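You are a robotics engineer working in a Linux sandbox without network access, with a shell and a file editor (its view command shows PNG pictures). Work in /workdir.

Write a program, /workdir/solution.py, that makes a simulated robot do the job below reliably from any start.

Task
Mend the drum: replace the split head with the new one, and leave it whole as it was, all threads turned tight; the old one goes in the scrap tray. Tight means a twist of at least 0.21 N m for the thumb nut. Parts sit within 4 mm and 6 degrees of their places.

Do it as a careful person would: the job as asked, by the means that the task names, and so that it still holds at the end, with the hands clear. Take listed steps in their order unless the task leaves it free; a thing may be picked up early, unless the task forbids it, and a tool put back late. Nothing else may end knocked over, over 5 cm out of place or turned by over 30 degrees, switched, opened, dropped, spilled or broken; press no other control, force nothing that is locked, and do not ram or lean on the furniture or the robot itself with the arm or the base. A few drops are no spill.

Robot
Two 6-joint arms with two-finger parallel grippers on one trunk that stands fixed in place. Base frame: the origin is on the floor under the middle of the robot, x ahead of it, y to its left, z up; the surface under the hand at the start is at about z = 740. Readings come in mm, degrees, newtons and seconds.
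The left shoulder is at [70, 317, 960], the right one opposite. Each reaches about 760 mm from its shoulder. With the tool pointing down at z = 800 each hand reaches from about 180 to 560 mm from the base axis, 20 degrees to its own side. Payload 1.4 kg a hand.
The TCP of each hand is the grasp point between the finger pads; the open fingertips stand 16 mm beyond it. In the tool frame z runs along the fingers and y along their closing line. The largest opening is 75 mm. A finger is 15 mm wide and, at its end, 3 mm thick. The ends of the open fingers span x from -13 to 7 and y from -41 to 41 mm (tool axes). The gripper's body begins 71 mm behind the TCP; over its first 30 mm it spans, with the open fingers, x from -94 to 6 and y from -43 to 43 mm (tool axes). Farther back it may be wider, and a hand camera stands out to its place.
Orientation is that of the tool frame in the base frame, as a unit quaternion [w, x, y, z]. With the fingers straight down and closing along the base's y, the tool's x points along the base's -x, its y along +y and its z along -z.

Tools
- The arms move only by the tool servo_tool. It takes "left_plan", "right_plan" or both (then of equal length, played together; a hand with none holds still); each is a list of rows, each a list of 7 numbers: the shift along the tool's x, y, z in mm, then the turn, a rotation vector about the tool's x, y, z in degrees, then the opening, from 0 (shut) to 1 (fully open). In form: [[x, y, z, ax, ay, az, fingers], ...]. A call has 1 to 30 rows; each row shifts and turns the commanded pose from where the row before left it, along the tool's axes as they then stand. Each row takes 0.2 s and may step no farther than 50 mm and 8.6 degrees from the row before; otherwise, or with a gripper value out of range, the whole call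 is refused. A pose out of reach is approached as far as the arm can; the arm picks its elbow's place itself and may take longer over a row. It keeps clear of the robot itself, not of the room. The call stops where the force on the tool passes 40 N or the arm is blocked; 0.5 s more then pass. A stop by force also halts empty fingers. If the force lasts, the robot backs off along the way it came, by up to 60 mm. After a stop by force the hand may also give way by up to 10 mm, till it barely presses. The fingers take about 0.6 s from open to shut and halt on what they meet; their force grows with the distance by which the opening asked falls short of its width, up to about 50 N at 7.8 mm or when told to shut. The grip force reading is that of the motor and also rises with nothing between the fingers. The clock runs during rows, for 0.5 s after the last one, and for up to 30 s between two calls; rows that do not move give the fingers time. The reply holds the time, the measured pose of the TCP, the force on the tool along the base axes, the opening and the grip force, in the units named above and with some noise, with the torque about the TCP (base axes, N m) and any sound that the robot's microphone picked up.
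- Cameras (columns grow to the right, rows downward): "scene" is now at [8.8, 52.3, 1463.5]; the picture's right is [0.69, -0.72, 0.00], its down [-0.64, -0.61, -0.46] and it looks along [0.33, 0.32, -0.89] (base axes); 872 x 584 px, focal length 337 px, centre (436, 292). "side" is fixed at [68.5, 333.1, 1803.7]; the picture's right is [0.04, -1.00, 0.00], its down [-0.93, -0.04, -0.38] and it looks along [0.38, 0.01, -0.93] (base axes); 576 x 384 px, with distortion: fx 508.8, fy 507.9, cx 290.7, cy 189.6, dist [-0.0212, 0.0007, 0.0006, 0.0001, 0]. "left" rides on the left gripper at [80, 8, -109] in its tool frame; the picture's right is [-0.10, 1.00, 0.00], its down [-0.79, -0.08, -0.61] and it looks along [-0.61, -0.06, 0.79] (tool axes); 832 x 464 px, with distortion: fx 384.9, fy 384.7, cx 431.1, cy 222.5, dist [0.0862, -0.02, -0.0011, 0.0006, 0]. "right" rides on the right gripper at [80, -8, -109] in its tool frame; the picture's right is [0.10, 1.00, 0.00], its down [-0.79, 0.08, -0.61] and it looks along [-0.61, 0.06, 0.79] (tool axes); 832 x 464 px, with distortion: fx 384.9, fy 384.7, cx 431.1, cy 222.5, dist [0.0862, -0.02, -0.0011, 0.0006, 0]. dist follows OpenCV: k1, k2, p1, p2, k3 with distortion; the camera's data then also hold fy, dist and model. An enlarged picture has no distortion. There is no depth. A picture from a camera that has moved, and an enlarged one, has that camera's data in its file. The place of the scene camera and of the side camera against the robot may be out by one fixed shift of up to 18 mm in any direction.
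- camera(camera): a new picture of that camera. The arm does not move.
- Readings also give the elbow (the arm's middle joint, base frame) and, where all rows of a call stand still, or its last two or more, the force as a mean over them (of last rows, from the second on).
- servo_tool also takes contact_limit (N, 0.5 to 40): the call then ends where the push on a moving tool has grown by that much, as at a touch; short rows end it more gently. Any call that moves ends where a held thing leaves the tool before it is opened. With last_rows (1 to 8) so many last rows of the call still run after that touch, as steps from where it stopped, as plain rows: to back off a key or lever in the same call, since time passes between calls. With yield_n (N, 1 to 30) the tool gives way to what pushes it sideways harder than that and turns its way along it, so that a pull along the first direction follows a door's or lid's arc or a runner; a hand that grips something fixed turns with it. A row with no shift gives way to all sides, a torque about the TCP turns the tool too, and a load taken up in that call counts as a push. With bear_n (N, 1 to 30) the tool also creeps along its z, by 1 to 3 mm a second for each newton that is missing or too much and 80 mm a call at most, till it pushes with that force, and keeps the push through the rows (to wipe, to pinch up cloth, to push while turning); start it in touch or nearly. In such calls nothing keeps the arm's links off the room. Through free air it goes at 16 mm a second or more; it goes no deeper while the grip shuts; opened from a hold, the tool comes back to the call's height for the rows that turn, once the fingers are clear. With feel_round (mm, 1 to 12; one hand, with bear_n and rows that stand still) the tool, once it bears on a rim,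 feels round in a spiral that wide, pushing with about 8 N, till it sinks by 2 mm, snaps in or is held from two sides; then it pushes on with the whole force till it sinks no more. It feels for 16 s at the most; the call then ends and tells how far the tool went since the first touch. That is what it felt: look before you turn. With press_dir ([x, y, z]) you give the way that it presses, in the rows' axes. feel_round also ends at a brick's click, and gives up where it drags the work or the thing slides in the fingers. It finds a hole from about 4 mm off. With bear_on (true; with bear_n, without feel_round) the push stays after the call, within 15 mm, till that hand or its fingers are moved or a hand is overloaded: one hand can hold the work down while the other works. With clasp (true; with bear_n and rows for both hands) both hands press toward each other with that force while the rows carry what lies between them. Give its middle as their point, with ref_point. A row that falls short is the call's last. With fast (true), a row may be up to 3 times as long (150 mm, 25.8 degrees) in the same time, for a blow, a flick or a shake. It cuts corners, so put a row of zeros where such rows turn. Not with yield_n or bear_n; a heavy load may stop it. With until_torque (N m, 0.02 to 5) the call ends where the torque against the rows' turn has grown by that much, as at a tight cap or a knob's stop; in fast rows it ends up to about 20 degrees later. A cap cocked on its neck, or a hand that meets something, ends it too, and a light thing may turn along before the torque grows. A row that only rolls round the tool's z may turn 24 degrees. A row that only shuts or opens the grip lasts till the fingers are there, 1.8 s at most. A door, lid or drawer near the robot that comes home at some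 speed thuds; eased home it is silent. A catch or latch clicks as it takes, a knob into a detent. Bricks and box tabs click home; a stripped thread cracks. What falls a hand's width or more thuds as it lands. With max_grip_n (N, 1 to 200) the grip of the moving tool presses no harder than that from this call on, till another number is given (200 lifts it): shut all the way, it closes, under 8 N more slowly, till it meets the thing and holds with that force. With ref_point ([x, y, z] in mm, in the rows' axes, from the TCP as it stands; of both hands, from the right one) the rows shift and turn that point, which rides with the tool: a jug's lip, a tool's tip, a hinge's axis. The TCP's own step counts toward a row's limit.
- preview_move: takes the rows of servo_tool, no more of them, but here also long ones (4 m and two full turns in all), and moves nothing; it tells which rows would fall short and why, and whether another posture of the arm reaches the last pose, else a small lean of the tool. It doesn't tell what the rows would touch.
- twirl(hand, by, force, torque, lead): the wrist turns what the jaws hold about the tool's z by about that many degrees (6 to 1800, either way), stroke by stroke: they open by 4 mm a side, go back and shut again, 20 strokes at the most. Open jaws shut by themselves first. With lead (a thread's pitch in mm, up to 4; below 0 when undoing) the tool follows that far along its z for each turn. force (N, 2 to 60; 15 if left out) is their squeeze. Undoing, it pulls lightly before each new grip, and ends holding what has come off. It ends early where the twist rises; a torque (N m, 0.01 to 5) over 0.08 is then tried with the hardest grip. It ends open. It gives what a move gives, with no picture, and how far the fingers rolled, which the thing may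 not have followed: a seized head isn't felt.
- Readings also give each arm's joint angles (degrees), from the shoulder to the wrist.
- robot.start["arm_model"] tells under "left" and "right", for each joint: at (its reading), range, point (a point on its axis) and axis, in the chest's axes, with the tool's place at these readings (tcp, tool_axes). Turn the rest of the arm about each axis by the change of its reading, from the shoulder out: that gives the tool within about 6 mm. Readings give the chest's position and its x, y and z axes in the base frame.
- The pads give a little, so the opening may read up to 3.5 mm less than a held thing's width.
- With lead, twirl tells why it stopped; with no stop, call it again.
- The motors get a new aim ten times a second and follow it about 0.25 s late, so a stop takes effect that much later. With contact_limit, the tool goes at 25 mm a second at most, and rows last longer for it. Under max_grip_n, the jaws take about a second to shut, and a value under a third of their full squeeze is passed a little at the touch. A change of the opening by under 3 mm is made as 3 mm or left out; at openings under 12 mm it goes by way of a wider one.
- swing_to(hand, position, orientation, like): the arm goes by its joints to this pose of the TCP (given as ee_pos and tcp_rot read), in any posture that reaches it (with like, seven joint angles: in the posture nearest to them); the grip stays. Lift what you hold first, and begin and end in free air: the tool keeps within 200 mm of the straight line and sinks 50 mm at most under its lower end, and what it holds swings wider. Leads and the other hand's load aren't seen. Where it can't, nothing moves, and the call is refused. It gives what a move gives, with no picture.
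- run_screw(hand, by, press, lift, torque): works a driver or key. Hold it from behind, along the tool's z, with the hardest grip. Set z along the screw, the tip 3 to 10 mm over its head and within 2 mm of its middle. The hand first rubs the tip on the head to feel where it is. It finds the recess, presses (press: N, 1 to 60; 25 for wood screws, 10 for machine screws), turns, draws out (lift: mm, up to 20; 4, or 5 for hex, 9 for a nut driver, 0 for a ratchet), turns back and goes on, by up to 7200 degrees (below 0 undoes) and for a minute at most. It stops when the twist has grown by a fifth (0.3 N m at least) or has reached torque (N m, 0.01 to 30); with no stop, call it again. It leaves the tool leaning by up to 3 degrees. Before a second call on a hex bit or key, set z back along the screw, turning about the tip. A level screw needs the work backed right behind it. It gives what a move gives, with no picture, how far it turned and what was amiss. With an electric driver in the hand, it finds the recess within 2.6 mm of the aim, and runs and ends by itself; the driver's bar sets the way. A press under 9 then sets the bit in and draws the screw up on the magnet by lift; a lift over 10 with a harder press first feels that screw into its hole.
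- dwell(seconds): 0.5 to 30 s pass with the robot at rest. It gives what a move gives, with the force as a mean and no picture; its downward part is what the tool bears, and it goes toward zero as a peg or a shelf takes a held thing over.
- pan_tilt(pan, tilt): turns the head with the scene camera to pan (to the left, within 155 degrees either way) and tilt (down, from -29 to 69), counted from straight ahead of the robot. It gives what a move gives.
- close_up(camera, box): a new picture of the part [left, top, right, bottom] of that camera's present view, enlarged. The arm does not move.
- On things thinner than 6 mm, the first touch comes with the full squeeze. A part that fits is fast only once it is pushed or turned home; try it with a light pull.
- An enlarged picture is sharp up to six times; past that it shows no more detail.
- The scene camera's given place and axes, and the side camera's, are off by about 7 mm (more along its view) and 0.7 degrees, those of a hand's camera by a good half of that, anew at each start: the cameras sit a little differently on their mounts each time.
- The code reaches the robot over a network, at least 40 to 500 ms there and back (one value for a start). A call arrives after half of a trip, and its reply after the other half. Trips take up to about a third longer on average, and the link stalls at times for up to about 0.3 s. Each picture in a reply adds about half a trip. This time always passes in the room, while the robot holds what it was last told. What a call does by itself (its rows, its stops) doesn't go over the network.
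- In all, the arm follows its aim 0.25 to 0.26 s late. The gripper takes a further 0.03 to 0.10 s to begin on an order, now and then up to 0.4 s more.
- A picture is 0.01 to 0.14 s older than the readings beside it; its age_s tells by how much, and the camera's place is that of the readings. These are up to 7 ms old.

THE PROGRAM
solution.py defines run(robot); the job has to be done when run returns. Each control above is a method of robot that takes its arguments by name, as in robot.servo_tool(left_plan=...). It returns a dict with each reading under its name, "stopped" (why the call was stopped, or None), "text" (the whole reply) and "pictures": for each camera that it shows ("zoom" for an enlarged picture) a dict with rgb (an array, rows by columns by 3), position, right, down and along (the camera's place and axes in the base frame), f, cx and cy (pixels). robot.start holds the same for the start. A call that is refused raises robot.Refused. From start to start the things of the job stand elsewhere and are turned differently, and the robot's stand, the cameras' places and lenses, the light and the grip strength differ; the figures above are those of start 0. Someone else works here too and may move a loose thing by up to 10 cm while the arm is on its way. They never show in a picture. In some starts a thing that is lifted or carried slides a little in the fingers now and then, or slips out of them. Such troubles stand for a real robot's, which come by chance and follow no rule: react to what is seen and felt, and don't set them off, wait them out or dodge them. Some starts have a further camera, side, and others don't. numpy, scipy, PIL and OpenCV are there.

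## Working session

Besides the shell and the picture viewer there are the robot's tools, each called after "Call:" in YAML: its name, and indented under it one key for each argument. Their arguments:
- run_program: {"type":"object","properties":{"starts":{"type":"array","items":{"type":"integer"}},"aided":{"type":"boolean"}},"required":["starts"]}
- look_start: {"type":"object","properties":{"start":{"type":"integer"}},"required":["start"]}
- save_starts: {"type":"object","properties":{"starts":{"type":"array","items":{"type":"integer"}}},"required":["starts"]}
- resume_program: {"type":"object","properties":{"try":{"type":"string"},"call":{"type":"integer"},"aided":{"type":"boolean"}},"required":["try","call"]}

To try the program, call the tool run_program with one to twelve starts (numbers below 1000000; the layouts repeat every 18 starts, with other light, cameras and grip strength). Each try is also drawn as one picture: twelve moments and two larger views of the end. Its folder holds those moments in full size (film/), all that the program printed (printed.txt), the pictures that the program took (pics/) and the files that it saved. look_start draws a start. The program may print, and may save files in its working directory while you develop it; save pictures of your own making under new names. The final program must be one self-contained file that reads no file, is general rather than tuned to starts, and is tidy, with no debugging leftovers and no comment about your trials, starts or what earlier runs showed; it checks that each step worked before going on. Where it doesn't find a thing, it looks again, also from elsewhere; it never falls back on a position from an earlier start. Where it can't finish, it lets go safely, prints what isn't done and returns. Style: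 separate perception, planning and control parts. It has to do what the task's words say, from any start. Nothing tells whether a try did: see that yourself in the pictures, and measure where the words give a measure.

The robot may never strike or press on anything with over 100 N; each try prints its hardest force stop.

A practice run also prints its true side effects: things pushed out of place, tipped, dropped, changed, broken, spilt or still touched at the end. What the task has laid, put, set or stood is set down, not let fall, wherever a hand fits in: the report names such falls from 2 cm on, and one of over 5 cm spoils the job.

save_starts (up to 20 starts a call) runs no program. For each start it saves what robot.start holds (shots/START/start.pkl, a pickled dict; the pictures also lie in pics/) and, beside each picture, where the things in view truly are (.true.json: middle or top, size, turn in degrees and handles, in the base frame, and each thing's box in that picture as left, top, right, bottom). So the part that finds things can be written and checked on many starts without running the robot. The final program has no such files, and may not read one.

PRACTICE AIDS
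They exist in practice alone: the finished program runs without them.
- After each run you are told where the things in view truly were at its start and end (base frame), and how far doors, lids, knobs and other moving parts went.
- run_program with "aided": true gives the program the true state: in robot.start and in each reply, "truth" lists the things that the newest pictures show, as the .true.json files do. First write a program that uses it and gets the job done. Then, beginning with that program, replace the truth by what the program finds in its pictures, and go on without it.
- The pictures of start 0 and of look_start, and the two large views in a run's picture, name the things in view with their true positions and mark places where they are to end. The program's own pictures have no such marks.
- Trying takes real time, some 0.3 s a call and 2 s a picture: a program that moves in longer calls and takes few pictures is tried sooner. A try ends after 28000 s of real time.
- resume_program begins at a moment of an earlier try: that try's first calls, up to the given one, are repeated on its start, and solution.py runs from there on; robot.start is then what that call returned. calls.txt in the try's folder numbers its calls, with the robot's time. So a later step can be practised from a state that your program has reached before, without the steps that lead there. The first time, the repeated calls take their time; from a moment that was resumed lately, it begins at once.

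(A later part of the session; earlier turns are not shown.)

View /workdir/view/a.png

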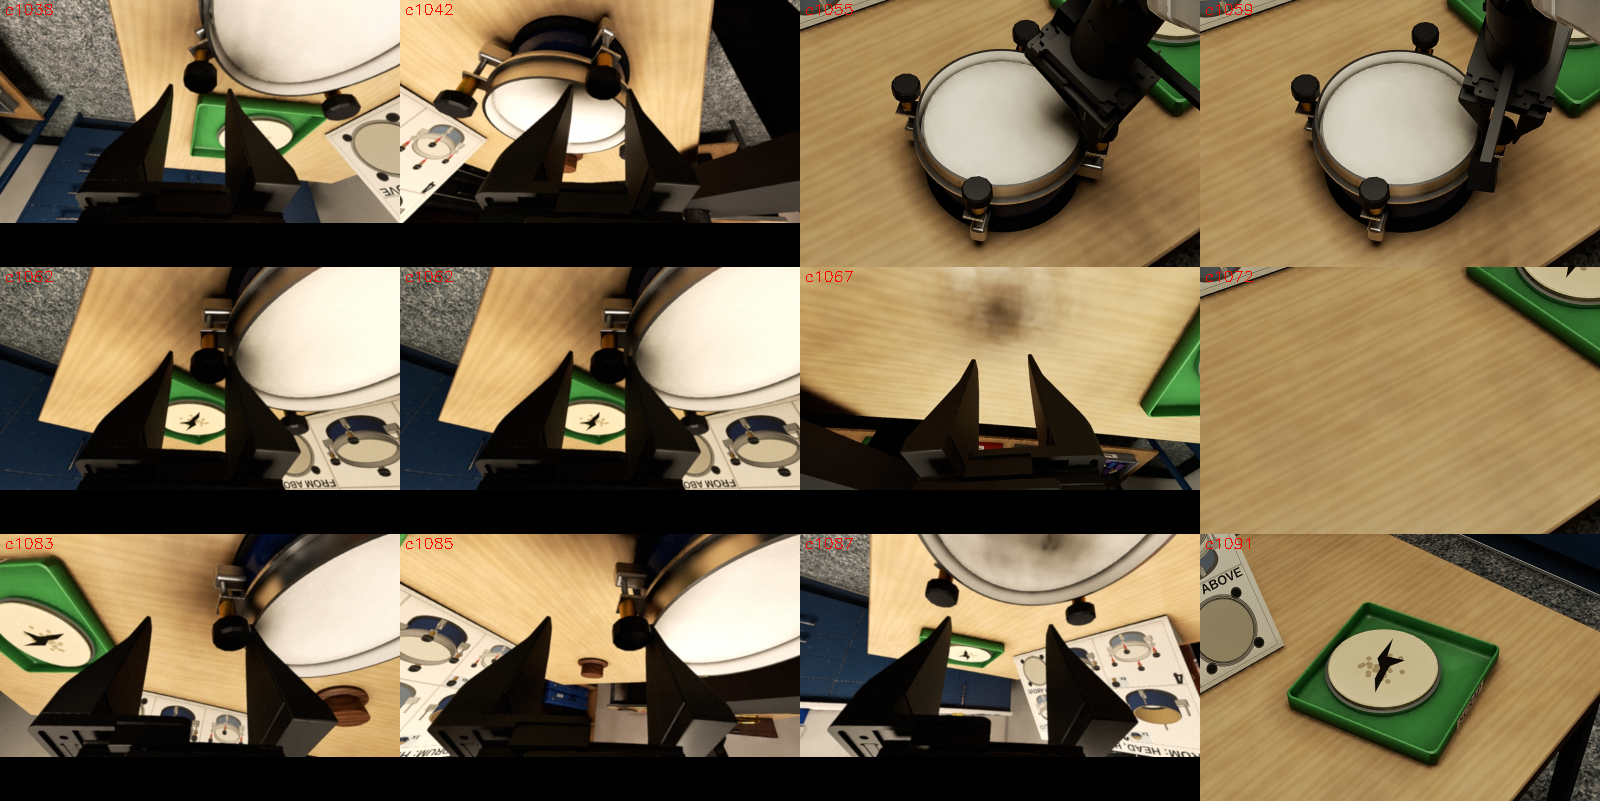

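```bash
cd /workdir && wc -l src/*.py && cat src/70_nuts.py
```

```text
   189 src/00_geometry.py
   291 src/10_edges.py
   222 src/20_shapes.py
   182 src/25_scene.py
    59 src/27_fallen.py
   120 src/30_estimate.py
   296 src/40_world.py
   338 src/45_plans.py
   247 src/50_arm.py
   178 src/60_eyes.py
   194 src/65_crew.py
   274 src/70_nuts.py
    82 src/75_hoop.py
   118 src/80_heads.py
   175 src/90_job.py
  2965 total


# ======================================================================================
# The job: thumb nuts
# ======================================================================================

KNOB_FIRM = 24.0        # opening asked of fingers that hold a knob


class NutWork:
    """Turns the thumb nut of one rod in strokes about its own axis."""

    HOVER = 13.0        # rise of the hand at which the fingers pass over the knob
    SNUG = 0.25         # N m at which a nut is taken to have met its seat

    def __init__(self, crew, i):
        self.world, self.eyes, self.i, self.name = crew.world, crew.eyes, i, NUTS[i]
        self.arm = crew.take_arm(needed(plan_strokes(self.world, crew.reaches, i), f"the {self.name} is out of reach").side)
        self.strokes = needed(plan_strokes(self.world, [self.arm.reach], i), f"the {self.name} is out of reach")
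        self.azimuth, self.leads = self.strokes.middle, {}
        note('NUT', i, self.strokes.side, self.strokes.lean, round(self.strokes.lo), round(self.strokes.hi), 't', self.arm.reply['t'])  #DBG

    @property
    def undone(self):
        """Turns by which the nut stands over its seat."""
        return self.world.fitted[self.name][2, 3] - NUT_SEAT

    def grip_pose(self, azimuth, rise=0.0):
        return nut_grip(self.world.rod(self.i, NUT_SEAT + self.undone + rise), azimuth, self.strokes.lean)

    def arc(self, azimuth, step, offset=np.zeros(3), rise=0.0, drift=np.zeros(3)):
        """Read joint values that carry the hand round the nut, and by a drift, and then rest."""
        shares = np.r_[gentle_shares(int(abs(azimuth - self.azimuth) / step) + 2), 1]
        poses = [shift(*(s * drift)) @ self.grip_pose(self.azimuth + s * (azimuth - self.azimuth), rise) @ shift(*offset)
                 for s in shares]
        return list(self.arm.joints(np.array(poses)))

    def approach(self, first, last):
        """Come over the nut and look at it from both ends of a stroke that will run from first to last."""
        self.arm.travel(self.arm.joints(self.grip_pose(last, self.HOVER + 10)), NUT_CLEAR)
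        self.azimuth = last
        self.eyes.confirm(self.arm, "drum")
        self.swing((first + last) / 2)
        self.regrip(first)

    def swing(self, azimuth):
        """Open, go round over the knob, and look."""
        lift = self.arm.line(self.grip_pose(self.azimuth, self.HOVER))
        self.arm.play(lift + lift[-1:] + self.arc(azimuth, 24, rise=self.HOVER), NUT_CLEAR, fast=True)
        self.azimuth = azimuth
        if not self.eyes.look(self.arm, "drum"):
            raise Mishap("the drum is not seen under the hand")

    def regrip(self, azimuth):
        """Bring the open fingers round the knob where the next stroke begins."""
        self.swing(azimuth)
        self.leads[azimuth] = self.arm.settle(self.grip_pose(azimuth), 7, self.leads.get(azimuth, np.zeros(3)))

    def homing(self, degrees):
        """A drift of the hand that draws a drum which has crept back toward its place."""
        astray = self.world.rod(self.i, drum="home") - self.world.rod(self.i)
        distance = np.linalg.norm(astray) + 1e-9
        return astray / distance * np.clip(0.5 * (distance - 5), 0, 9) * min(abs(degrees) / 90, 1)

    def stroke(self, azimuth, step=24.0, press=0.0, **options):
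        """Close on the knob and turn it to an azimuth; returns whether a torque that was asked for ended that."""
        arm, start, asked = self.arm, self.arm.tool, azimuth - self.azimuth
        offset = np.clip(arm.miss(self.grip_pose(self.azimuth)), -3, 3) * [1, 0, 1]
        path = self.arc(azimuth, step, offset, drift=self.homing(asked) + (asked / 360 - press) * UP)
        try:
            twisted = arm.play(path, KNOB_FIRM, fast=step > 8.5, **options)
        finally:
            turned = asked / 2 + wrap(heading(arm.tool[:, 1]) - heading(start[:, 1]) - asked / 2)
            self.azimuth += turned
            self.world.fitted[self.name] = rod_pose(self.i, NUT_SEAT + max(self.undone + turned / 360, 0))
            self.world.touch()
        note('   stroke %.1f -> %.2f' % (turned, self.undone), twisted or '', 'homing', self.homing(asked)[:2], 'end miss', arm.miss(self.grip_pose(self.azimuth) @ shift(*offset)), 'w', arm.width, 'Mz', arm.torque[2], 'F', arm.force)  #DBG
        if arm.width < KNOB_FIRM + 2:
            raise Mishap(f"the {self.name} is not between the fingers")
        return twisted

    def drum_yaw(self):
        """How far the drum stands turned from its place; it is looked at again if it has been touched."""
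        if self.world.touched and not any(self.eyes.look(viewer, "drum") for viewer in (self.eyes.scene, self.arm)):
            raise Mishap("the drum is not seen")
        return heading(self.world.astray()[:, 0])

    # --- off

    def loosen(self):
        """Undo the first bit slowly, and see that the drum does not turn along."""
        before = self.drum_yaw()
        self.stroke(self.azimuth + 25, step=4)
        along = self.drum_yaw() - before
        if along > 10:
            self.stroke(self.azimuth - along, step=4)
            raise Mishap(f"the drum turns along with the {self.name}")

    def take_off(self):
        arm, strokes = self.arm, self.strokes
        self.approach(strokes.lo, strokes.hi)
        if self.undone < 0.1:
            self.loosen()
        while self.undone < THREAD + 3:
            if self.azimuth > strokes.hi - 20:
                self.regrip(strokes.lo)
            self.stroke(min(strokes.hi, self.azimuth + max(360 * (THREAD + 0.35 - self.undone), 60)))
            if self.undone > THREAD + 0.3 and self.lift_off():
                return
        raise Mishap(f"the {self.name} does not come off")

    def lift_off(self):
        """Draw an undone nut off its rod; returns False if it still holds."""
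        arm, world, counted = self.arm, self.world, self.world.fitted[self.name]
        world.fitted[self.name] = rod_pose(self.i, NUT_SEAT + THREAD)
        self.regrip(self.strokes.middle - 15)
        self.stroke(self.strokes.middle + 15, step=8)
        start = arm.tool
        arm.glide(shift(z=11) @ start, step=3)
        note('   lift', arm.tool[:3, 3] - start[:3, 3], arm.force)  #DBG
        if arm.tool[2, 3] - start[2, 3] < 5:
            arm.glide(start, step=3)
            world.fitted[self.name] = counted
            return False
        arm.hold(self.name, inv(start) @ world.place("drum") @ world.fitted[self.name])
        world.remove(self.name)
        arm.glide(shift(z=30) @ start, step=8, free=True)
        self.eyes.check_load(arm)
        self.eyes.look(arm, "drum")
        return True

    # --- on

    def run_down(self):
        """Spin the nut down to a little above its seat."""
        strokes = self.strokes
        self.approach(strokes.hi, strokes.lo)
        while self.undone > 1.05:
            if self.azimuth < strokes.lo + 20:
                self.regrip(strokes.hi)
            goal = max(strokes.lo, self.azimuth - 360 * (self.undone - 0.95))
            press = 2.5 if self.undone > THREAD - 1 else 1.0
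            if self.stroke(goal, press=press, until_torque=self.SNUG) and self.draw_up():
                break
        self.swing(self.azimuth)

    def draw_up(self):
        """Turn a nut that has met its seat on in small steps, until it turns no more or the drum begins to turn
        with it; returns False if the twist was not that of the seat."""
        before, twists = self.drum_yaw(), []
        for _ in range(8):
            if self.azimuth < self.strokes.lo + 8:
                self.regrip(self.strokes.hi)
            self.stroke(self.azimuth - 6, step=4)
            twists.append(self.arm.torque[2])
            note('   twist', twists[-1], tr(self))  #DBG
            if max(twists[-2:]) < 0.15 and len(twists) > 1:
                return False
            if twists[-1] > 0.45 or (twists[-1] > 0.15 and self.drum_yaw() < before - 1.5):
                break
        if max(twists) < self.SNUG:
            return False
        self.world.fitted[self.name] = SEATS[self.name]
        return True

    def tighten(self):
        strokes = self.strokes
        self.approach(strokes.hi, strokes.lo)
        for _ in range(int(360 * (THREAD + 2) / 50)):
            if self.azimuth < strokes.lo + 20:
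                self.regrip(strokes.hi)
            before = self.drum_yaw()
            twisted = self.stroke(max(strokes.lo, self.azimuth - 55), step=6, press=1.0, until_torque=self.SNUG)
            if (twisted or self.drum_yaw() < before - 6) and self.draw_up():
                self.swing(self.azimuth)
                return
        raise Mishap(f"the {self.name} does not get tight")


class NutCarry:
    """Carries the thumb nut of one rod to the table and back."""

    def __init__(self, crew, i, keep_out=()):
        self.crew, self.world, self.eyes = crew, crew.world, crew.eyes
        self.i, self.name, self.keep_out = i, NUTS[i], keep_out

    def pick_up(self, pinch):
        arm, world = self.crew.take_arm(needed(pinch, f"the {self.name} is out of reach").side), self.world
        note('PICK', self.name, pinch.side, round(pinch.azimuth), pinch.lean, pinch.height, 'tilt %.0f' % tilt_of(world.pose(self.name)))  #DBG
        arm.travel(arm.joints(shift(z=30) @ pinch.pose(world.pose(self.name))), NUT_WIDE)
        tilt = tilt_of(world.pose(self.name))
        self.eyes.confirm(arm, self.name)
        nut = world.pose(self.name)
        if abs(tilt_of(nut) - tilt) > 20:
            raise Mishap(f"the {self.name} lies otherwise than it seemed")
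        arm.settle(pinch.pose(nut), 8, free=True)
        arm.grip(33)
        arm.hold(self.name, pinch.held(inv(arm.tool) @ nut))
        world.remove(self.name)
        arm.glide(shift(z=35) @ arm.tool, step=10, opening=KNOB_FIRM if pinch.height > KNOB_FOOT else 0, free=True)
        self.eyes.check_load(arm)

    def set_down(self):
        arm, world = self.crew.arm, self.world
        place, azimuth, lying = needed(plan_nut_spot(world, arm.reach, arm.load_pose, world.rod(self.i), self.keep_out),
                                       f"there is no place for the {self.name}")
        note('  spot', place, round(azimuth), lying, 'lean %.0f' % held_lean(arm.load_pose))  #DBG
        arm.travel(arm.joints(carrying(arm.load_pose, place + 20 * UP, azimuth, lying)))
        self.eyes.check_load(arm)
        if not arm.lower(carrying(arm.load_pose, place, azimuth, lying)):
            raise Mishap(f"the {self.name} did not meet the table")
        arm.relax()
        world.lay(self.name, rested(NUT, arm.tool @ arm.load_pose, TABLE))
        arm.unload()
        arm.grip(33)
        arm.glide(shift(z=30) @ arm.tool, step=10, opening=NUT_WIDE)
        self.eyes.confirm(arm, self.name)

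    def stand(self):
        """Leave the nut standing on the table; one that has fallen takes more than one move."""
        for _ in range(4):
            if self.world.stands_on(self.name, 0):
                return
            if not self.crew.load:
                self.pick_up(plan_righting(self.world, self.crew.reaches, self.name))
            self.set_down()
        raise Mishap(f"the {self.name} does not stand")

    def fetch(self):
        """Bring the nut to its rod; it is set down and taken anew until it sits well enough in the fingers."""
        crew, world = self.crew, self.world
        for _ in range(5):
            if not crew.load:
                pinch = None if world.toppled(self.name) else plan_fetch(world, crew.reaches, self.i)
                self.pick_up(pinch or plan_righting(world, crew.reaches, self.name))
            azimuth = plan_slip(world, crew.arm.reach, self.i, crew.arm.load_pose)
            if azimuth is not None:
                return self.slip_on(azimuth)
            self.set_down()
        raise Mishap(f"the {self.name} cannot be brought to its rod")

    def slip_on(self, azimuth):
        """Lower the held nut over its rod and leave it there."""
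        arm, world, lead = self.crew.arm, self.world, np.zeros(3)
        arm.travel(arm.joints(carrying(arm.load_pose, world.rod(self.i, ROD_TOP + 28), azimuth)))
        self.eyes.confirm(arm, "drum")
        for attempt in range(8):
            arm.glide(carrying(arm.load_pose, world.rod(self.i, ROD_TOP + 26) + lead, azimuth), step=6)
            self.eyes.look(arm, "drum")
            tip = self.eyes.rod_tip(arm, self.i)

            def miss():
                return apply(arm.tool, arm.load_pose[:3, 3]) - tip
            for _ in range(3):
                T = carrying(arm.load_pose, tip + lead, azimuth)
                arm.glide(shift(z=-5) @ T, step=4)
                landing = miss()
                if landing[2] > -2.5:
                    arm.wind(shift(z=-5) @ T, 0, 1.5 + 0.2 * attempt, 2)
                arm.glide(shift(z=-12) @ T, step=4)
                world.touch()
                note('INSERT', attempt, lead, 'landing', landing, 'miss', miss(), 'F', arm.force)  #DBG
                if miss()[2] < -4.5:
                    break
                lead = lead - landing * [0.7, 0.7, 0]
                arm.glide(shift(z=12) @ T, step=6)
            self.eyes.check_load(arm)
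            if miss()[2] < -4.5 and np.hypot(*miss()[:2]) < 5:
                arm.relax()
                arm.unload()
                world.fitted[self.name] = rod_pose(self.i, NUT_SEAT + THREAD)
                arm.glide(shift(z=25) @ arm.tool, step=8, opening=NUT_CLEAR)
                return
        raise Mishap(f"the {self.name} does not go over its rod")
```

```bash
cd /workdir && ls runs | tail -8 && cat src/90_job.py
```

```text
018_start5
019_start0
019_start1
019_start2
020_start1
020_start2
020_start4
020_start5


# ======================================================================================
# The job as a whole
# ======================================================================================

class Job:
    """The steps of the repair. Each one starts from what the world holds, so it can be repeated after a mishap."""

    TRIES = 7

    def __init__(self, robot):
        self.crew = Crew(robot)
        self.world = self.crew.world
        self.tight = set()
        self.steps = [("find the parts", self.crew.survey),
                      ("take the thumb nuts off", self.remove_nuts),
                      ("take the hoop off", self.remove_hoop),
                      ("put the split head in the scrap tray", self.scrap_old_head),
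                      ("lay the new head on the shell", self.fit_new_head),
                      ("put the hoop back", self.fit_hoop),
                      ("put the thumb nuts back", self.fit_nuts),
                      ("tighten the thumb nuts", self.tighten_nuts),
                      ("check the drum", self.check)]

    def nut_order(self, rods, crosswise=False):
        crew = self.crew
        order = plan_nut_order(self.world, crew.reaches, crew.arm and crew.arm.name, rods, crosswise)
        return sorted(order, key=lambda i: NUTS[i] != crew.load)

    def remove_nuts(self):
        crew, world = self.crew, self.world
        world.remove("hoop's place")
        plan = plan_hoop(world, crew.reaches, crew.eye)
        if plan:
            world.stand("hoop's place", plan[2])
        keep_out = head_room(world, crew.reaches)
        for i in self.nut_order([i for i, name in enumerate(NUTS) if not world.stands_on(name, 0)]):
            if NUTS[i] in world.fitted:
                NutWork(crew, i).take_off()
            NutCarry(crew, i, keep_out).stand()
        world.remove("hoop's place")

    def take_hoop(self):
        crew = self.crew
        if not crew.load:
            side, grip = needed(plan_hoop_take(self.world, crew.reaches, crew.eye), "no arm can take the hoop")
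            HoopWork(crew, side).take(grip)

    def remove_hoop(self):
        crew, world = self.crew, self.world
        if "hoop" in world.fitted:
            side, grip, spot = needed(plan_hoop(world, crew.reaches, crew.eye), "no arm can carry the hoop to a free place")
            HoopWork(crew, side).take(grip)
        else:
            self.take_hoop()
            spot = plan_hoop_spot(world, crew.reaches, crew.arm.name, inv(crew.arm.load_pose), crew.arm.tool)[1]
        HoopWork(crew, crew.arm.name).set_down(needed(spot, "there is no place for the hoop"))

    def scrap_old_head(self):
        crew, world = self.crew, self.world
        if "old head" not in world.standing:
            work = HeadWork(crew, "old head", "drum", "tray")
            if not crew.load:
                work.take_from_shell()
            work.leave_in_tray()
            if not crew.find("old head"):
                world.lose("old head", world.pose("old head"))
                raise Mishap("the split head is not seen in the scrap tray")
        if not world.stands_on("old head", TRAY_FLOOR):
            raise Unfinished("the split head does not lie in the scrap tray")

    def sits_well(self, name, tilt):
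        """Whether a part that should be on the drum lies level on its seat."""
        T = self.crew.fitted_pose(name)
        if T is None or not near_seat(name, T):
            self.world.lose(name, self.world.pose(name))
            raise Mishap(f"the {name} is not seen on its seat")
        return tilt_of(T) < tilt and np.linalg.norm(T[:3, 3] - SEATS[name][:3, 3]) < 5

    def fit_new_head(self):
        crew, world = self.crew, self.world
        for _ in range(4):
            if "new head" in world.fitted and self.sits_well("new head", 2.5):
                return
            if "new head" in world.standing and not world.stands_on("new head", NEW_HEAD_LEVEL):
                raise Unfinished("the new head lies where no finger gets under it")
            on_shell = "new head" in world.fitted
            work = HeadWork(crew, "new head", "drum" if on_shell else "rest", "drum")
            if on_shell:
                work.take_from_shell()
            elif not crew.load:
                work.take_from_rest()
            work.lay_on_shell()
        raise Mishap("the new head does not lie level on the shell")

    def fit_hoop(self):
        crew, world = self.crew, self.world
        for _ in range(4):
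            if "hoop" in world.fitted and self.sits_well("hoop", 2.0):
                return
            self.take_hoop()
            quarter = plan_hoop_quarter(world, crew.arm.reach, inv(crew.arm.load_pose), crew.eye)
            HoopWork(crew, crew.arm.name).put_on(quarter)
        raise Mishap("the hoop does not lie level on the head")

    def fit_nuts(self):
        world = self.world
        rods = [i for i, name in enumerate(NUTS) if name not in world.fitted or world.fitted[name][2, 3] > NUT_SEAT + 1.1]
        for i in self.nut_order(rods):
            if NUTS[i] not in world.fitted:
                NutCarry(self.crew, i).fetch()
            NutWork(self.crew, i).run_down()

    def tighten_nuts(self):
        for i in self.nut_order(sorted(set(range(4)) - self.tight), crosswise=True):
            NutWork(self.crew, i).tighten()
            self.tight.add(i)

    def check(self):
        crew, world = self.crew, self.world
        for name in world.fitted:
            T = crew.fitted_pose(name) if name != "new head" else SEATS[name]
            if T is None or np.linalg.norm(T[:3, 3] - SEATS[name][:3, 3]) > 5:
                raise Unfinished(f"the {name} is not seen on its seat")
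        astray = world.astray()
        note('astray', astray[:2, 3], heading(astray[:, 0]))  #DBG
        if np.hypot(*astray[:2, 3]) > 45 or abs(heading(astray[:, 0])) > 28:
            raise Unfinished("the drum has crept from its place")

    def persist(self, step):
        """Carry a step out, looking again and repeating it after each mishap."""
        mishaps, trouble = collections.Counter(), None
        while max(mishaps.values(), default=0) < self.TRIES:
            try:
                if trouble and self.crew.arm:
                    self.crew.recover()
                return step()
            except Mishap as mishap:
                trouble = str(mishap)
                mishaps[len(self.world.fitted), len(self.tight)] += 1
                print(f"Trying again: {trouble}")
                trace()  #DBG
        raise Unfinished(trouble)

    def withdraw(self):
        """Set down what is held and take the hands clear, as far as that can be done."""
        crew = self.crew
        for _ in range(3):
            try:
                if crew.load:
                    crew.put_aside()
                if crew.arm and not crew.load:
                    crew.arm.back_off()
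                    crew.park(crew.arm)
                return
            except Mishap as mishap:
                print(f"While withdrawing: {mishap}")

    def do(self):
        while self.steps:
            try:
                checkpoint(self)  #DBG
                self.persist(self.steps[0][1])
            except Unfinished as reason:
                self.withdraw()
                print(f"Stopped because {reason}. Not done: {', '.join(text for text, _ in self.steps)}.")
                return
            del self.steps[0]
        self.withdraw()
        print("The drum is mended.")


def run(robot):
    Job(robot).do()
```

```bash
cd /workdir && cat src/50_arm.py src/60_eyes.py
```

```text
# ======================================================================================
# Control: the arms and the head
# ======================================================================================

class Unfinished(Exception):
    """The job cannot go on; the text says why."""


class Mishap(Exception):
    """A step did not go as planned; the robot looks again before it repeats the step."""


def needed(plan, trouble):
    """A plan that must have been found."""
    if plan is None:
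        raise Mishap(trouble)
    return plan


class SceneCamera:
    """The camera on the robot's head."""

    name = "scene"
    NOISE = np.array([0.3, 0.3, 0.6, 0.1, 0.1, 0.08])

    def __init__(self, robot):
        self.robot, self.lens = robot, Picture(robot.start["pictures"]["scene"])
        self.first = self.angles = np.array(robot.start["head pan, tilt"], float)
        self.given = self.lens.pose

    def turn_to(self, pan, tilt):
        self.robot.pan_tilt(pan=float(pan), tilt=float(tilt))
        self.angles = np.array([pan, tilt])
        self.given = turn(z=pan - self.first[0]) @ self.lens.pose @ turn(x=self.first[1] - tilt)

    def face(self, point):
        tilt = min(np.degrees(np.arctan2(self.given[2, 3] - point[2], np.hypot(*point[:2]) - 50)), 68)
        if np.hypot(*((self.angles - (heading(point), tilt)) * (np.cos(np.radians(tilt)), 1))) > 10:
            self.turn_to(heading(point), tilt)

    def picture(self, box=None):
        if box is None:
            pic = head_picture(self.robot.camera(camera=self.name)["pictures"][self.name])
        else:
            pic = head_picture(self.robot.close_up(camera=self.name, box=box)["pictures"]["zoom"])
        self.given = pic.pose
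        return pic


class Arm:
    """Moves a hand to true poses: it undoes the estimated errors and leads each joint by its friction."""

    FRICTION = np.array([0.25, 0.6, 0.7, 0.4, 0.35, 0.35])
    FULL_WIDTH = 75.0
    NOISE = np.array([0.12, 0.12, 0.12, 0.05, 0.05, 0.05])

    def __init__(self, robot, name, world):
        self.robot, self.name, self.estimator = robot, name, world.estimator
        self.kin = Kinematics(robot.start, name)
        self.estimator.add_arm(name, self.kin)
        self.reach = Reach(world, name, self.kin)
        self.q = None
        self._read(robot.start)
        self.command, self.aim, self.way = self.q.copy(), self.q.copy(), np.zeros(6)
        self.friction, self.sag = self.FRICTION.copy(), np.zeros(6)
        self.opening = self.width
        self.lens = Picture(robot.start["pictures"][name])
        self.given_mounts = [inv(self.kin.forward(self.q)) @ self.lens.pose]
        self.mount = self.given_mounts[0]
        self.load = self.load_pose = None               # name of the held part, and its pose in the tool's frame

    def _read(self, reply):
        prefix = self.name + "_"
        R = Rotation.from_quat(np.roll(reply[prefix + "tcp_rot"], -1)).as_matrix()
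        q = self.kin.inverse(pose(R, reply[prefix + "ee_pos"]))
        if self.q is not None:
            self.estimator.arm_moved(self.name, q - self.q)
        self.q, self.width = q, reply[prefix + "grip_width"]
        self.torque = np.array(reply[prefix + "torque"])
        self.reply, self.force = reply, np.array(reply[prefix + "force"])  #DBG

    @property
    def tool(self):
        return self.estimator.tool(self.name, self.q)

    @property
    def camera(self):
        return self.tool @ self.mount

    def joints(self, T):
        return self.estimator.joints(self.name, T)

    def miss(self, T):
        """Where the hand is, seen from a pose that it was sent to."""
        return (inv(T) @ self.tool)[:3, 3]

    def hold(self, name, T):
        self.load, self.load_pose, self.reach.load = name, T, rim_balls(SHAPES[name], T)

    @property
    def gripping(self):
        """Whether something keeps the fingers wider open than they were told."""
        return self.width > self.opening + 1

    def unload(self):
        self.load, self.load_pose, self.reach.load = None, None, np.zeros((0, 4))

    def picture(self, box=None, masked=True):
        """A picture from the hand's camera; the joint values are brought up to that moment."""
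        if box is None:
            pic = Picture(self.robot.camera(camera=self.name)["pictures"][self.name])
        else:
            pic = Picture(self.robot.close_up(camera=self.name, box=box)["pictures"]["zoom"])
        first = self.given_mounts[0]
        self.given_mounts.append(inv(self.kin.forward(self.q)) @ pic.pose)
        given = first @ twist(np.median([untwist(inv(first) @ T) for T in self.given_mounts[-40:]], axis=0))
        self.q = self.kin.inverse(pic.pose @ inv(given))
        if masked:
            for hull in Fingers(self.width).hulls():
                pic.block(apply(inv(self.mount), hull))
        return pic

    def _send(self, commands, opening, **options):
        """Play commanded joint values as rows; returns whether a torque that was asked for ended them."""
        if np.isnan(commands).any():
            raise Mishap(f"a pose is beyond the {self.name} arm's reach")
        most = 3.0 if options.get("fast") else 1.0
        rows, ends, at = [], [], self.kin.forward(self.command)
        for goal in self.kin.forward(np.clip(commands, self.kin.lo + 0.5, self.kin.hi - 0.5)):
            step = untwist(inv(at) @ goal)
            count = int(max(np.linalg.norm(step[:3]) / 49, np.linalg.norm(step[3:]) / 8.55) / most) + 1
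            for k in range(count, 0, -1):
                step = np.round(untwist(inv(at) @ goal) / k, 8)
                at = at @ twist(step)
                rows.append([*step.tolist(), float(np.clip(opening / self.FULL_WIDTH, 0, 1))])
                ends.append(at)
        for i in range(0, len(rows), 30):
            try:
                reply = self.robot.servo_tool(**{self.name + "_plan": rows[i:i + 30]}, **options)
            except self.robot.Refused as refusal:
                raise Mishap(f"a move was refused: {refusal}") from refusal
            self._read(reply)
            self.command, self.opening = self.kin.inverse(ends[i:i + 30][-1]), opening
            stopped = reply["stopped"] or ("out of reach" if "out of reach" in reply["text"] else None)
            if stopped:
                self.command, self.aim, self.way = self.q.copy(), self.q.copy(), np.zeros(6)
                if "torque grew" in stopped:
                    return True
                raise Mishap(stopped)
        return False

    def play(self, path, opening=None, free=False, **options):
        """Follow read joint values, each joint led by its friction in the way that it is going; a new opening is
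        set first. A move through free air also tells how large that friction is."""
        if np.isnan(path).any():
            raise Mishap(f"a pose is beyond the {self.name} arm's reach")
        opening = self.opening if opening is None else opening
        commands = [self.command] * (2 if opening < self.opening else int(opening > self.opening))
        trailing, run = self.q.copy() if free else self.aim.copy(), np.zeros(6)
        for q in path:
            way = np.where(np.abs(q - trailing) > 0.03, np.sign(q - trailing), self.way)
            run = np.where(way == self.way, run, 0) + 0.7 * np.abs(q - trailing)
            trailing += 0.7 * (q - trailing)
            self.way, self.aim = way, q
            commands.append(q + self.sag + way * self.friction)
        twisted = self._send(commands, opening, **options)
        if free:
            short = np.clip(self.aim - self.q, -0.6, 0.6) * (run > 0.8)
            self.sag = self.sag + 0.15 * short
            self.friction = np.clip(self.friction + 0.15 * short * self.way, 0.3 * self.FRICTION, 3 * self.FRICTION)
        return twisted

    def line(self, T, step=25.0, angle=6.0):
        """Read joint values along the straight way to a true pose."""
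        start = self.estimator.tool(self.name, self.aim)
        move = untwist(inv(start) @ T)
        count = int(max(np.linalg.norm(move[:3]) / step, np.linalg.norm(move[3:]) / angle)) + 1
        return list(self.joints(np.array([between(start, T, (k + 1) / count) for k in range(count)])))

    def glide(self, T, step=25.0, **options):
        """Go straight to a true pose, by steps of so many mm."""
        path = self.line(T, step)
        self.play(path + path[-1:], **options)

    def settle(self, T, step, lead=(0, 0, 0), **options):
        """Glide to a true pose, and again with a longer lead where the hand falls short; returns the lead to use next."""
        for _ in range(3):
            self.glide(T @ shift(*lead), step, **options)
            miss, options = self.miss(T), {}
            note('   settle miss', miss, 'lead', np.array(lead))  #DBG
            lead = np.clip(lead - 0.5 * miss, -7, 7)
            if np.linalg.norm(miss) < 4.5:
                break
        if np.linalg.norm(miss) > 7:
            raise Mishap("the fingers did not get round what they should grip")
        return lead

    def wind(self, T, drop, radius, turns):
        """Go down from a true pose on a narrow helix, so that a hole finds its pin."""
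        shares = np.linspace(0, 1, 8 * turns + 1)[1:]
        poses = [shift(*(radius * min(3 * s, 1) * direction(360 * turns * s) - drop * s * UP)) @ T for s in shares]
        self.play(list(self.joints(np.array(poses + [shift(z=-drop) @ T] * 2))))

    def travel(self, goal, opening=None, step=35.0, angle=7.5, rest=2):
        """Go by the joints, on a clear way, to read joint values; each leg starts and ends gently."""
        opening = self.opening if opening is None else opening
        stops = self.reach.route(self.aim, goal, max(self.width, opening)) if self.kin.margin(goal) > 0 else None
        path = [self.aim]
        for stop in needed(stops, f"the {self.name} arm finds no clear way"):
            poses = self.kin.forward(np.linspace(path[-1], stop, 9))
            moves = np.array([untwist(inv(a) @ b) for a, b in zip(poses[:-1], poses[1:])])
            count = int(8 * max(np.linalg.norm(moves[:, :3], axis=1).max() / step,
                                np.linalg.norm(moves[:, 3:], axis=1).max() / angle)) + 2
            path += list(path[-1] + np.outer(gentle_shares(count), stop - path[-1]))
        self.play(path[1:] + [goal] * rest, opening, free=True)

    def relax(self):
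        """Stop pressing on anything: aim at where the hand is."""
        self.aim, self.way = self.q.copy(), np.zeros(6)
        self._send([self.q + self.sag], self.opening)

    def back_off(self):
        """Raise what is held a little; or open the empty fingers and draw them back."""
        if self.load:
            goals = [shift(z=np.clip(TABLE + 170 - self.tool[2, 3], 10, 40)) @ self.tool]
        else:
            self.grip(min(self.width + 16, self.FULL_WIDTH))
            goals = [self.tool @ shift(z=-30), shift(z=30) @ self.tool] * bool(self.tool[2, 3] < TABLE + 200)
        for T in goals:
            if self.kin.margin(self.joints(T)) > 0:
                self.glide(T, step=6)
                return

    def lower(self, T, most=12.0):
        """Go down to a true pose and on past it until the hand is held back; returns whether it was."""
        for beyond in np.arange(6.0, most + 7, 4.0):
            self.glide(shift(z=-beyond) @ T, step=3)
            note('   lower', beyond, 'miss', self.tool[:3, 3] - T[:3, 3], 'F', self.force)  #DBG
            if self.tool[2, 3] - T[2, 3] + beyond > 5:
                return True
        return False

    def grip(self, opening):
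        """Set the fingers' opening in mm with the arm at rest."""
        self._send([self.command], opening)


# ======================================================================================
# Perception in action: the cameras keep the world up to date
# ======================================================================================

class Eyes:
    """Takes pictures with the scene camera or a hand's camera, the viewer, and measures things in them."""

    DOUBTS = ((0.4, 0.2, 0.2), (6, 5, 0.27), (40, 15, 0.3))     # a thing's move in mm and degrees; support needed
    LOOSE = np.array([1.5, 1.5, 0.3, 0.2, 0.2, 0.7])            # play of the head and the hoop on the shell
    SLIP = {NUT: ((3, 0.8, 3, 2.5, 4, 0.1), PINCH), HOOP: ((3, 0.5, 2, 2, 3, 1.5), PINCH),
            HEAD: ((3, 1.5, 3, 4, 0.1, 2), TIPS)}               # how a held part may shift, and about which point

    def __init__(self, world, scene, arms):
        self.world, self.estimator, self.scene, self.arms = world, world.estimator, scene, arms

    def view(self, viewer, centre=None, radius=0.0):
        """A picture without the robot's own parts, enlarged round a ball if one is given."""
        box = None
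        if centre is not None:
            if viewer is self.scene:
                viewer.face(centre)
            box = viewer.lens.box_round(apply(inv(self.estimator.camera(viewer)), centre), radius)
        pic = viewer.picture(box)
        for arm in self.arms if viewer is self.scene else ():
            centres, radii = arm.reach.bulk(arm.q)
            pic.block_balls(apply(inv(self.estimator.camera(viewer)), centres), radii)
        return pic

    def view_of(self, viewer, name, margin=25.0):
        shape = SHAPES[name]
        if viewer is not self.scene:
            return self.view(viewer)
        return self.view(viewer, middle_of(shape, self.world.pose(name)), shape.radius + margin)

    def _in_the_way(self, viewer, name):
        """(shape, pose in the camera's frame) of what may hide a thing."""
        back, world = inv(self.estimator.camera(viewer)), self.world
        others = [(SHAPES[arm.load], back @ arm.tool @ arm.load_pose) for arm in self.arms if arm.load not in (None, name)]
        return others + [(drum_shape(world.fitted), back @ world.place("drum"))] * (name != "drum")

    def _hide_other_knobs(self, viewer, pic, name):
        world, back = self.world, inv(self.estimator.camera(viewer))
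        knobs = [apply(back @ world.pose(other), (NUT_HEIGHT - 7) * UP) for other in NUTS
                 if other != name and (other in world.fitted or other in world.standing)]
        pic.block_balls(knobs, np.full(len(knobs), KNOB_RADIUS + 4))

    def _measure(self, viewer, pic, name, shape, noise, doubts):
        """Fit a level thing, allowing for ever larger moves until it is found well, and take the result in."""
        estimator, level = self.estimator, self.world.pose(name)[2, 3] - TABLE
        others, before = self._in_the_way(viewer, name), estimator.P
        best, after = None, before
        for mm, degrees, least in doubts:
            estimator.P = before.copy()
            estimator.doubt(name, mm, degrees)
            fit = locate(pic, shape, *estimator.expect(viewer, name, level, noise), others)
            seen(self, viewer, name, pic, shape, fit, others, mm, level, noise)  #DBG
            if fit.holds(least) and (best is None or fit.merit > 1.15 * best.merit):
                best, after = fit, estimator.P
            if best and best.support > 0.36:
                break
        estimator.P = after
        if best:
            estimator.observe(viewer, name, level, noise, best)
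        return best is not None

    def _measure_toppled(self, viewer, pic, name):
        shape, T, camera = SHAPES[name], self.world.pose(name), self.estimator.camera(viewer)
        middle = shift(*middle_of(shape, T))
        centred, others = Group([(shape, inv(middle) @ T)]), self._in_the_way(viewer, name)
        fit = locate(pic, centred, inv(camera) @ middle, np.diag(np.square([6, 6, 3 + shape.radius / 20, 5, 5, 7])), others)
        T = camera @ fit.T @ inv(middle) @ T
        fallen(name, pic, fit, T, camera, others)  #DBG
        return self._accept(name, fit, T, shape.likely)

    def _accept(self, name, fit, T, least):
        good = fit.holds(least) and fit.count > (50 if name in NUTS else 140) and self.world.vacant(name, middle_of(SHAPES[name], T))
        if good:
            self.world.lay(name, T)
        return good

    def _measure_drum(self, viewer, pic, doubts):
        """First as a whole, then by its rods and nuts alone. A drum that has moved untouched has a new home."""
        world, before = self.world, self.world.astray()
        if not self._measure(viewer, pic, "drum", drum_shape(world.fitted), viewer.NOISE + self.LOOSE, doubts):
            return False
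        self._measure(viewer, pic, "drum", drum_shape(world.fitted, muted=(HEAD, HOOP)), viewer.NOISE, ((0, 0, 0.3),))
        if not world.touched and flat_distance(before[:3, 3], world.astray()[:3, 3]) > 20:
            self.estimator.mark("home", "drum")
        world.touched = False
        return True

    def look(self, viewer, name, pic=None, doubts=DOUBTS):
        """Measure where a thing stands; returns whether it was seen. A part that may topple must fit well."""
        pic = pic or self.view_of(viewer, name)
        if name == "drum":
            return self._measure_drum(viewer, pic, doubts)
        if name in NUTS:
            self._hide_other_knobs(viewer, pic, name)
        if self.world.toppled(name):
            return self._measure_toppled(viewer, pic, name)
        if name in AS_FOUND:
            doubts = [(mm, degrees, SHAPES[name].likely) for mm, degrees, _ in doubts[:2]]
        return self._measure(viewer, pic, name, SHAPES[name], viewer.NOISE, doubts)

    def search(self, viewer, name, near, radius):
        """Find a part that may lie in any way within a radius of a point; returns whether it was seen."""
        shape, world = SHAPES[name], self.world
        for radius in (radius, 25):
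            pic = self.view(viewer, near, max(radius + shape.radius + 15, 75 * (viewer is not self.scene)))
            self._hide_other_knobs(viewer, pic, name)
            camera, others = self.estimator.camera(viewer), self._in_the_way(viewer, name)
            search = FallenSearch(pic, camera, shape, world.ground, lambda middle: world.vacant(name, middle), others)
            fit, T = search.best(near, radius)
            fallen(name, pic, fit, T, camera, others)  #DBG
            if not fit.holds(0.2):
                break
            near = middle_of(shape, T)
        return self._accept(name, fit, T, shape.sure)

    def confirm(self, arm, name):
        """Measure a thing that the hand has come to; it must still be about where it was."""
        before = inv(arm.tool) @ self.world.pose(name)
        if not self.look(arm, name):
            if name in AS_FOUND:
                self.world.lose(name, self.world.pose(name))
            raise Mishap(f"the {name} is not seen where it was")
        if flat_distance((arm.tool @ before)[:3, 3], self.world.pose(name)[:3, 3]) > 20:
            raise Mishap(f"the {name} has moved")

    def check_load(self, arm, pic=None):
        """Measure how the held part sits between the fingers; it must still be there."""
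        shape, (sigma, pivot) = SHAPES[arm.load], self.SLIP[SHAPES[arm.load]]
        if not arm.gripping:
            raise Mishap(f"the {arm.load} is not between the fingers")
        if pic is None:
            pic = self.view(arm, middle_of(NUT, arm.tool @ arm.load_pose), 52) if shape is NUT else self.view(arm)
        centred = Group([(shape, shift(*-pivot) @ arm.load_pose)])
        fit = locate_held(pic, centred, inv(arm.mount) @ shift(*pivot), sigma)
        held(self, arm, pic, centred, fit, pivot)  #DBG
        if fit.holds(0.33):
            arm.hold(arm.load, arm.mount @ fit.T @ shift(*-pivot) @ arm.load_pose)

    def sight(self, arm):
        """Measure the held part against the drum in one picture from the scene camera; returns whether it could."""
        pic = self.view(self.scene, self.world.place("drum", 75)[:3, 3], 135)
        self.look(self.scene, "drum", pic, self.DOUBTS[:2])
        camera = self.estimator.camera(self.scene)
        guess, others = inv(camera) @ arm.tool @ arm.load_pose, self._in_the_way(self.scene, arm.load)
        fit = locate_held(pic, SHAPES[arm.load], guess, (4, 4, 2, 2, 2, 2), others)
        sighted(self, arm, pic, guess, fit, others)  #DBG
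        if fit.holds(0.3):
            arm.hold(arm.load, inv(arm.tool) @ camera @ fit.T)
        return fit.holds(0.3)

    def rod_tip(self, arm, i):
        """Where the tip of a rod is, from a picture that also shows the nut which the hand holds over it."""
        tip = self.world.rod(i, ROD_TOP)
        pic = self.view(arm, tip + 28 * UP, 42)
        self.check_load(arm, pic)
        guess, others = inv(arm.camera) @ shift(*tip), [(NUT, inv(arm.mount) @ arm.load_pose)]
        fit = locate(pic, ROD_TIP, guess, np.diag(np.square([2, 2, 0.3, 1.5, 1.5, 0.1])), others)
        note('   tip', Logged.count, 'sup %.2f n %d' % (fit.support, fit.count), (arm.camera @ fit.T)[:3, 3] - tip)  #DBG
        overlay('t', pic, ROD_TIP, fit.T, others)  #DBG
        return (arm.camera @ fit.T)[:3, 3] if fit.holds(0.5) else tip

    def fitted_pose(self, viewer, name):
        """The pose in the drum's frame of a part that should sit on the drum; None if it is not seen there."""
        world = self.world
        pic = self.view_of(viewer, "drum")
        self.look(viewer, "drum", pic)
        drum = inv(self.estimator.camera(viewer)) @ world.place("drum")
        others = [(drum_shape({other: T for other, T in world.fitted.items() if other != name}), drum)]
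        fit = locate_held(pic, SHAPES[name], drum @ world.fitted.get(name, SEATS[name]), (5, 5, 4, 3, 3, 1.5), others)
        note(' fitted', name, Logged.count, 'sup %.2f n %d' % (fit.support, fit.count), untwist(inv(drum @ SEATS[name]) @ fit.T))  #DBG
        overlay('f', pic, SHAPES[name], fit.T, others)  #DBG
        return inv(drum) @ fit.T if fit.holds(0.3) else None
```

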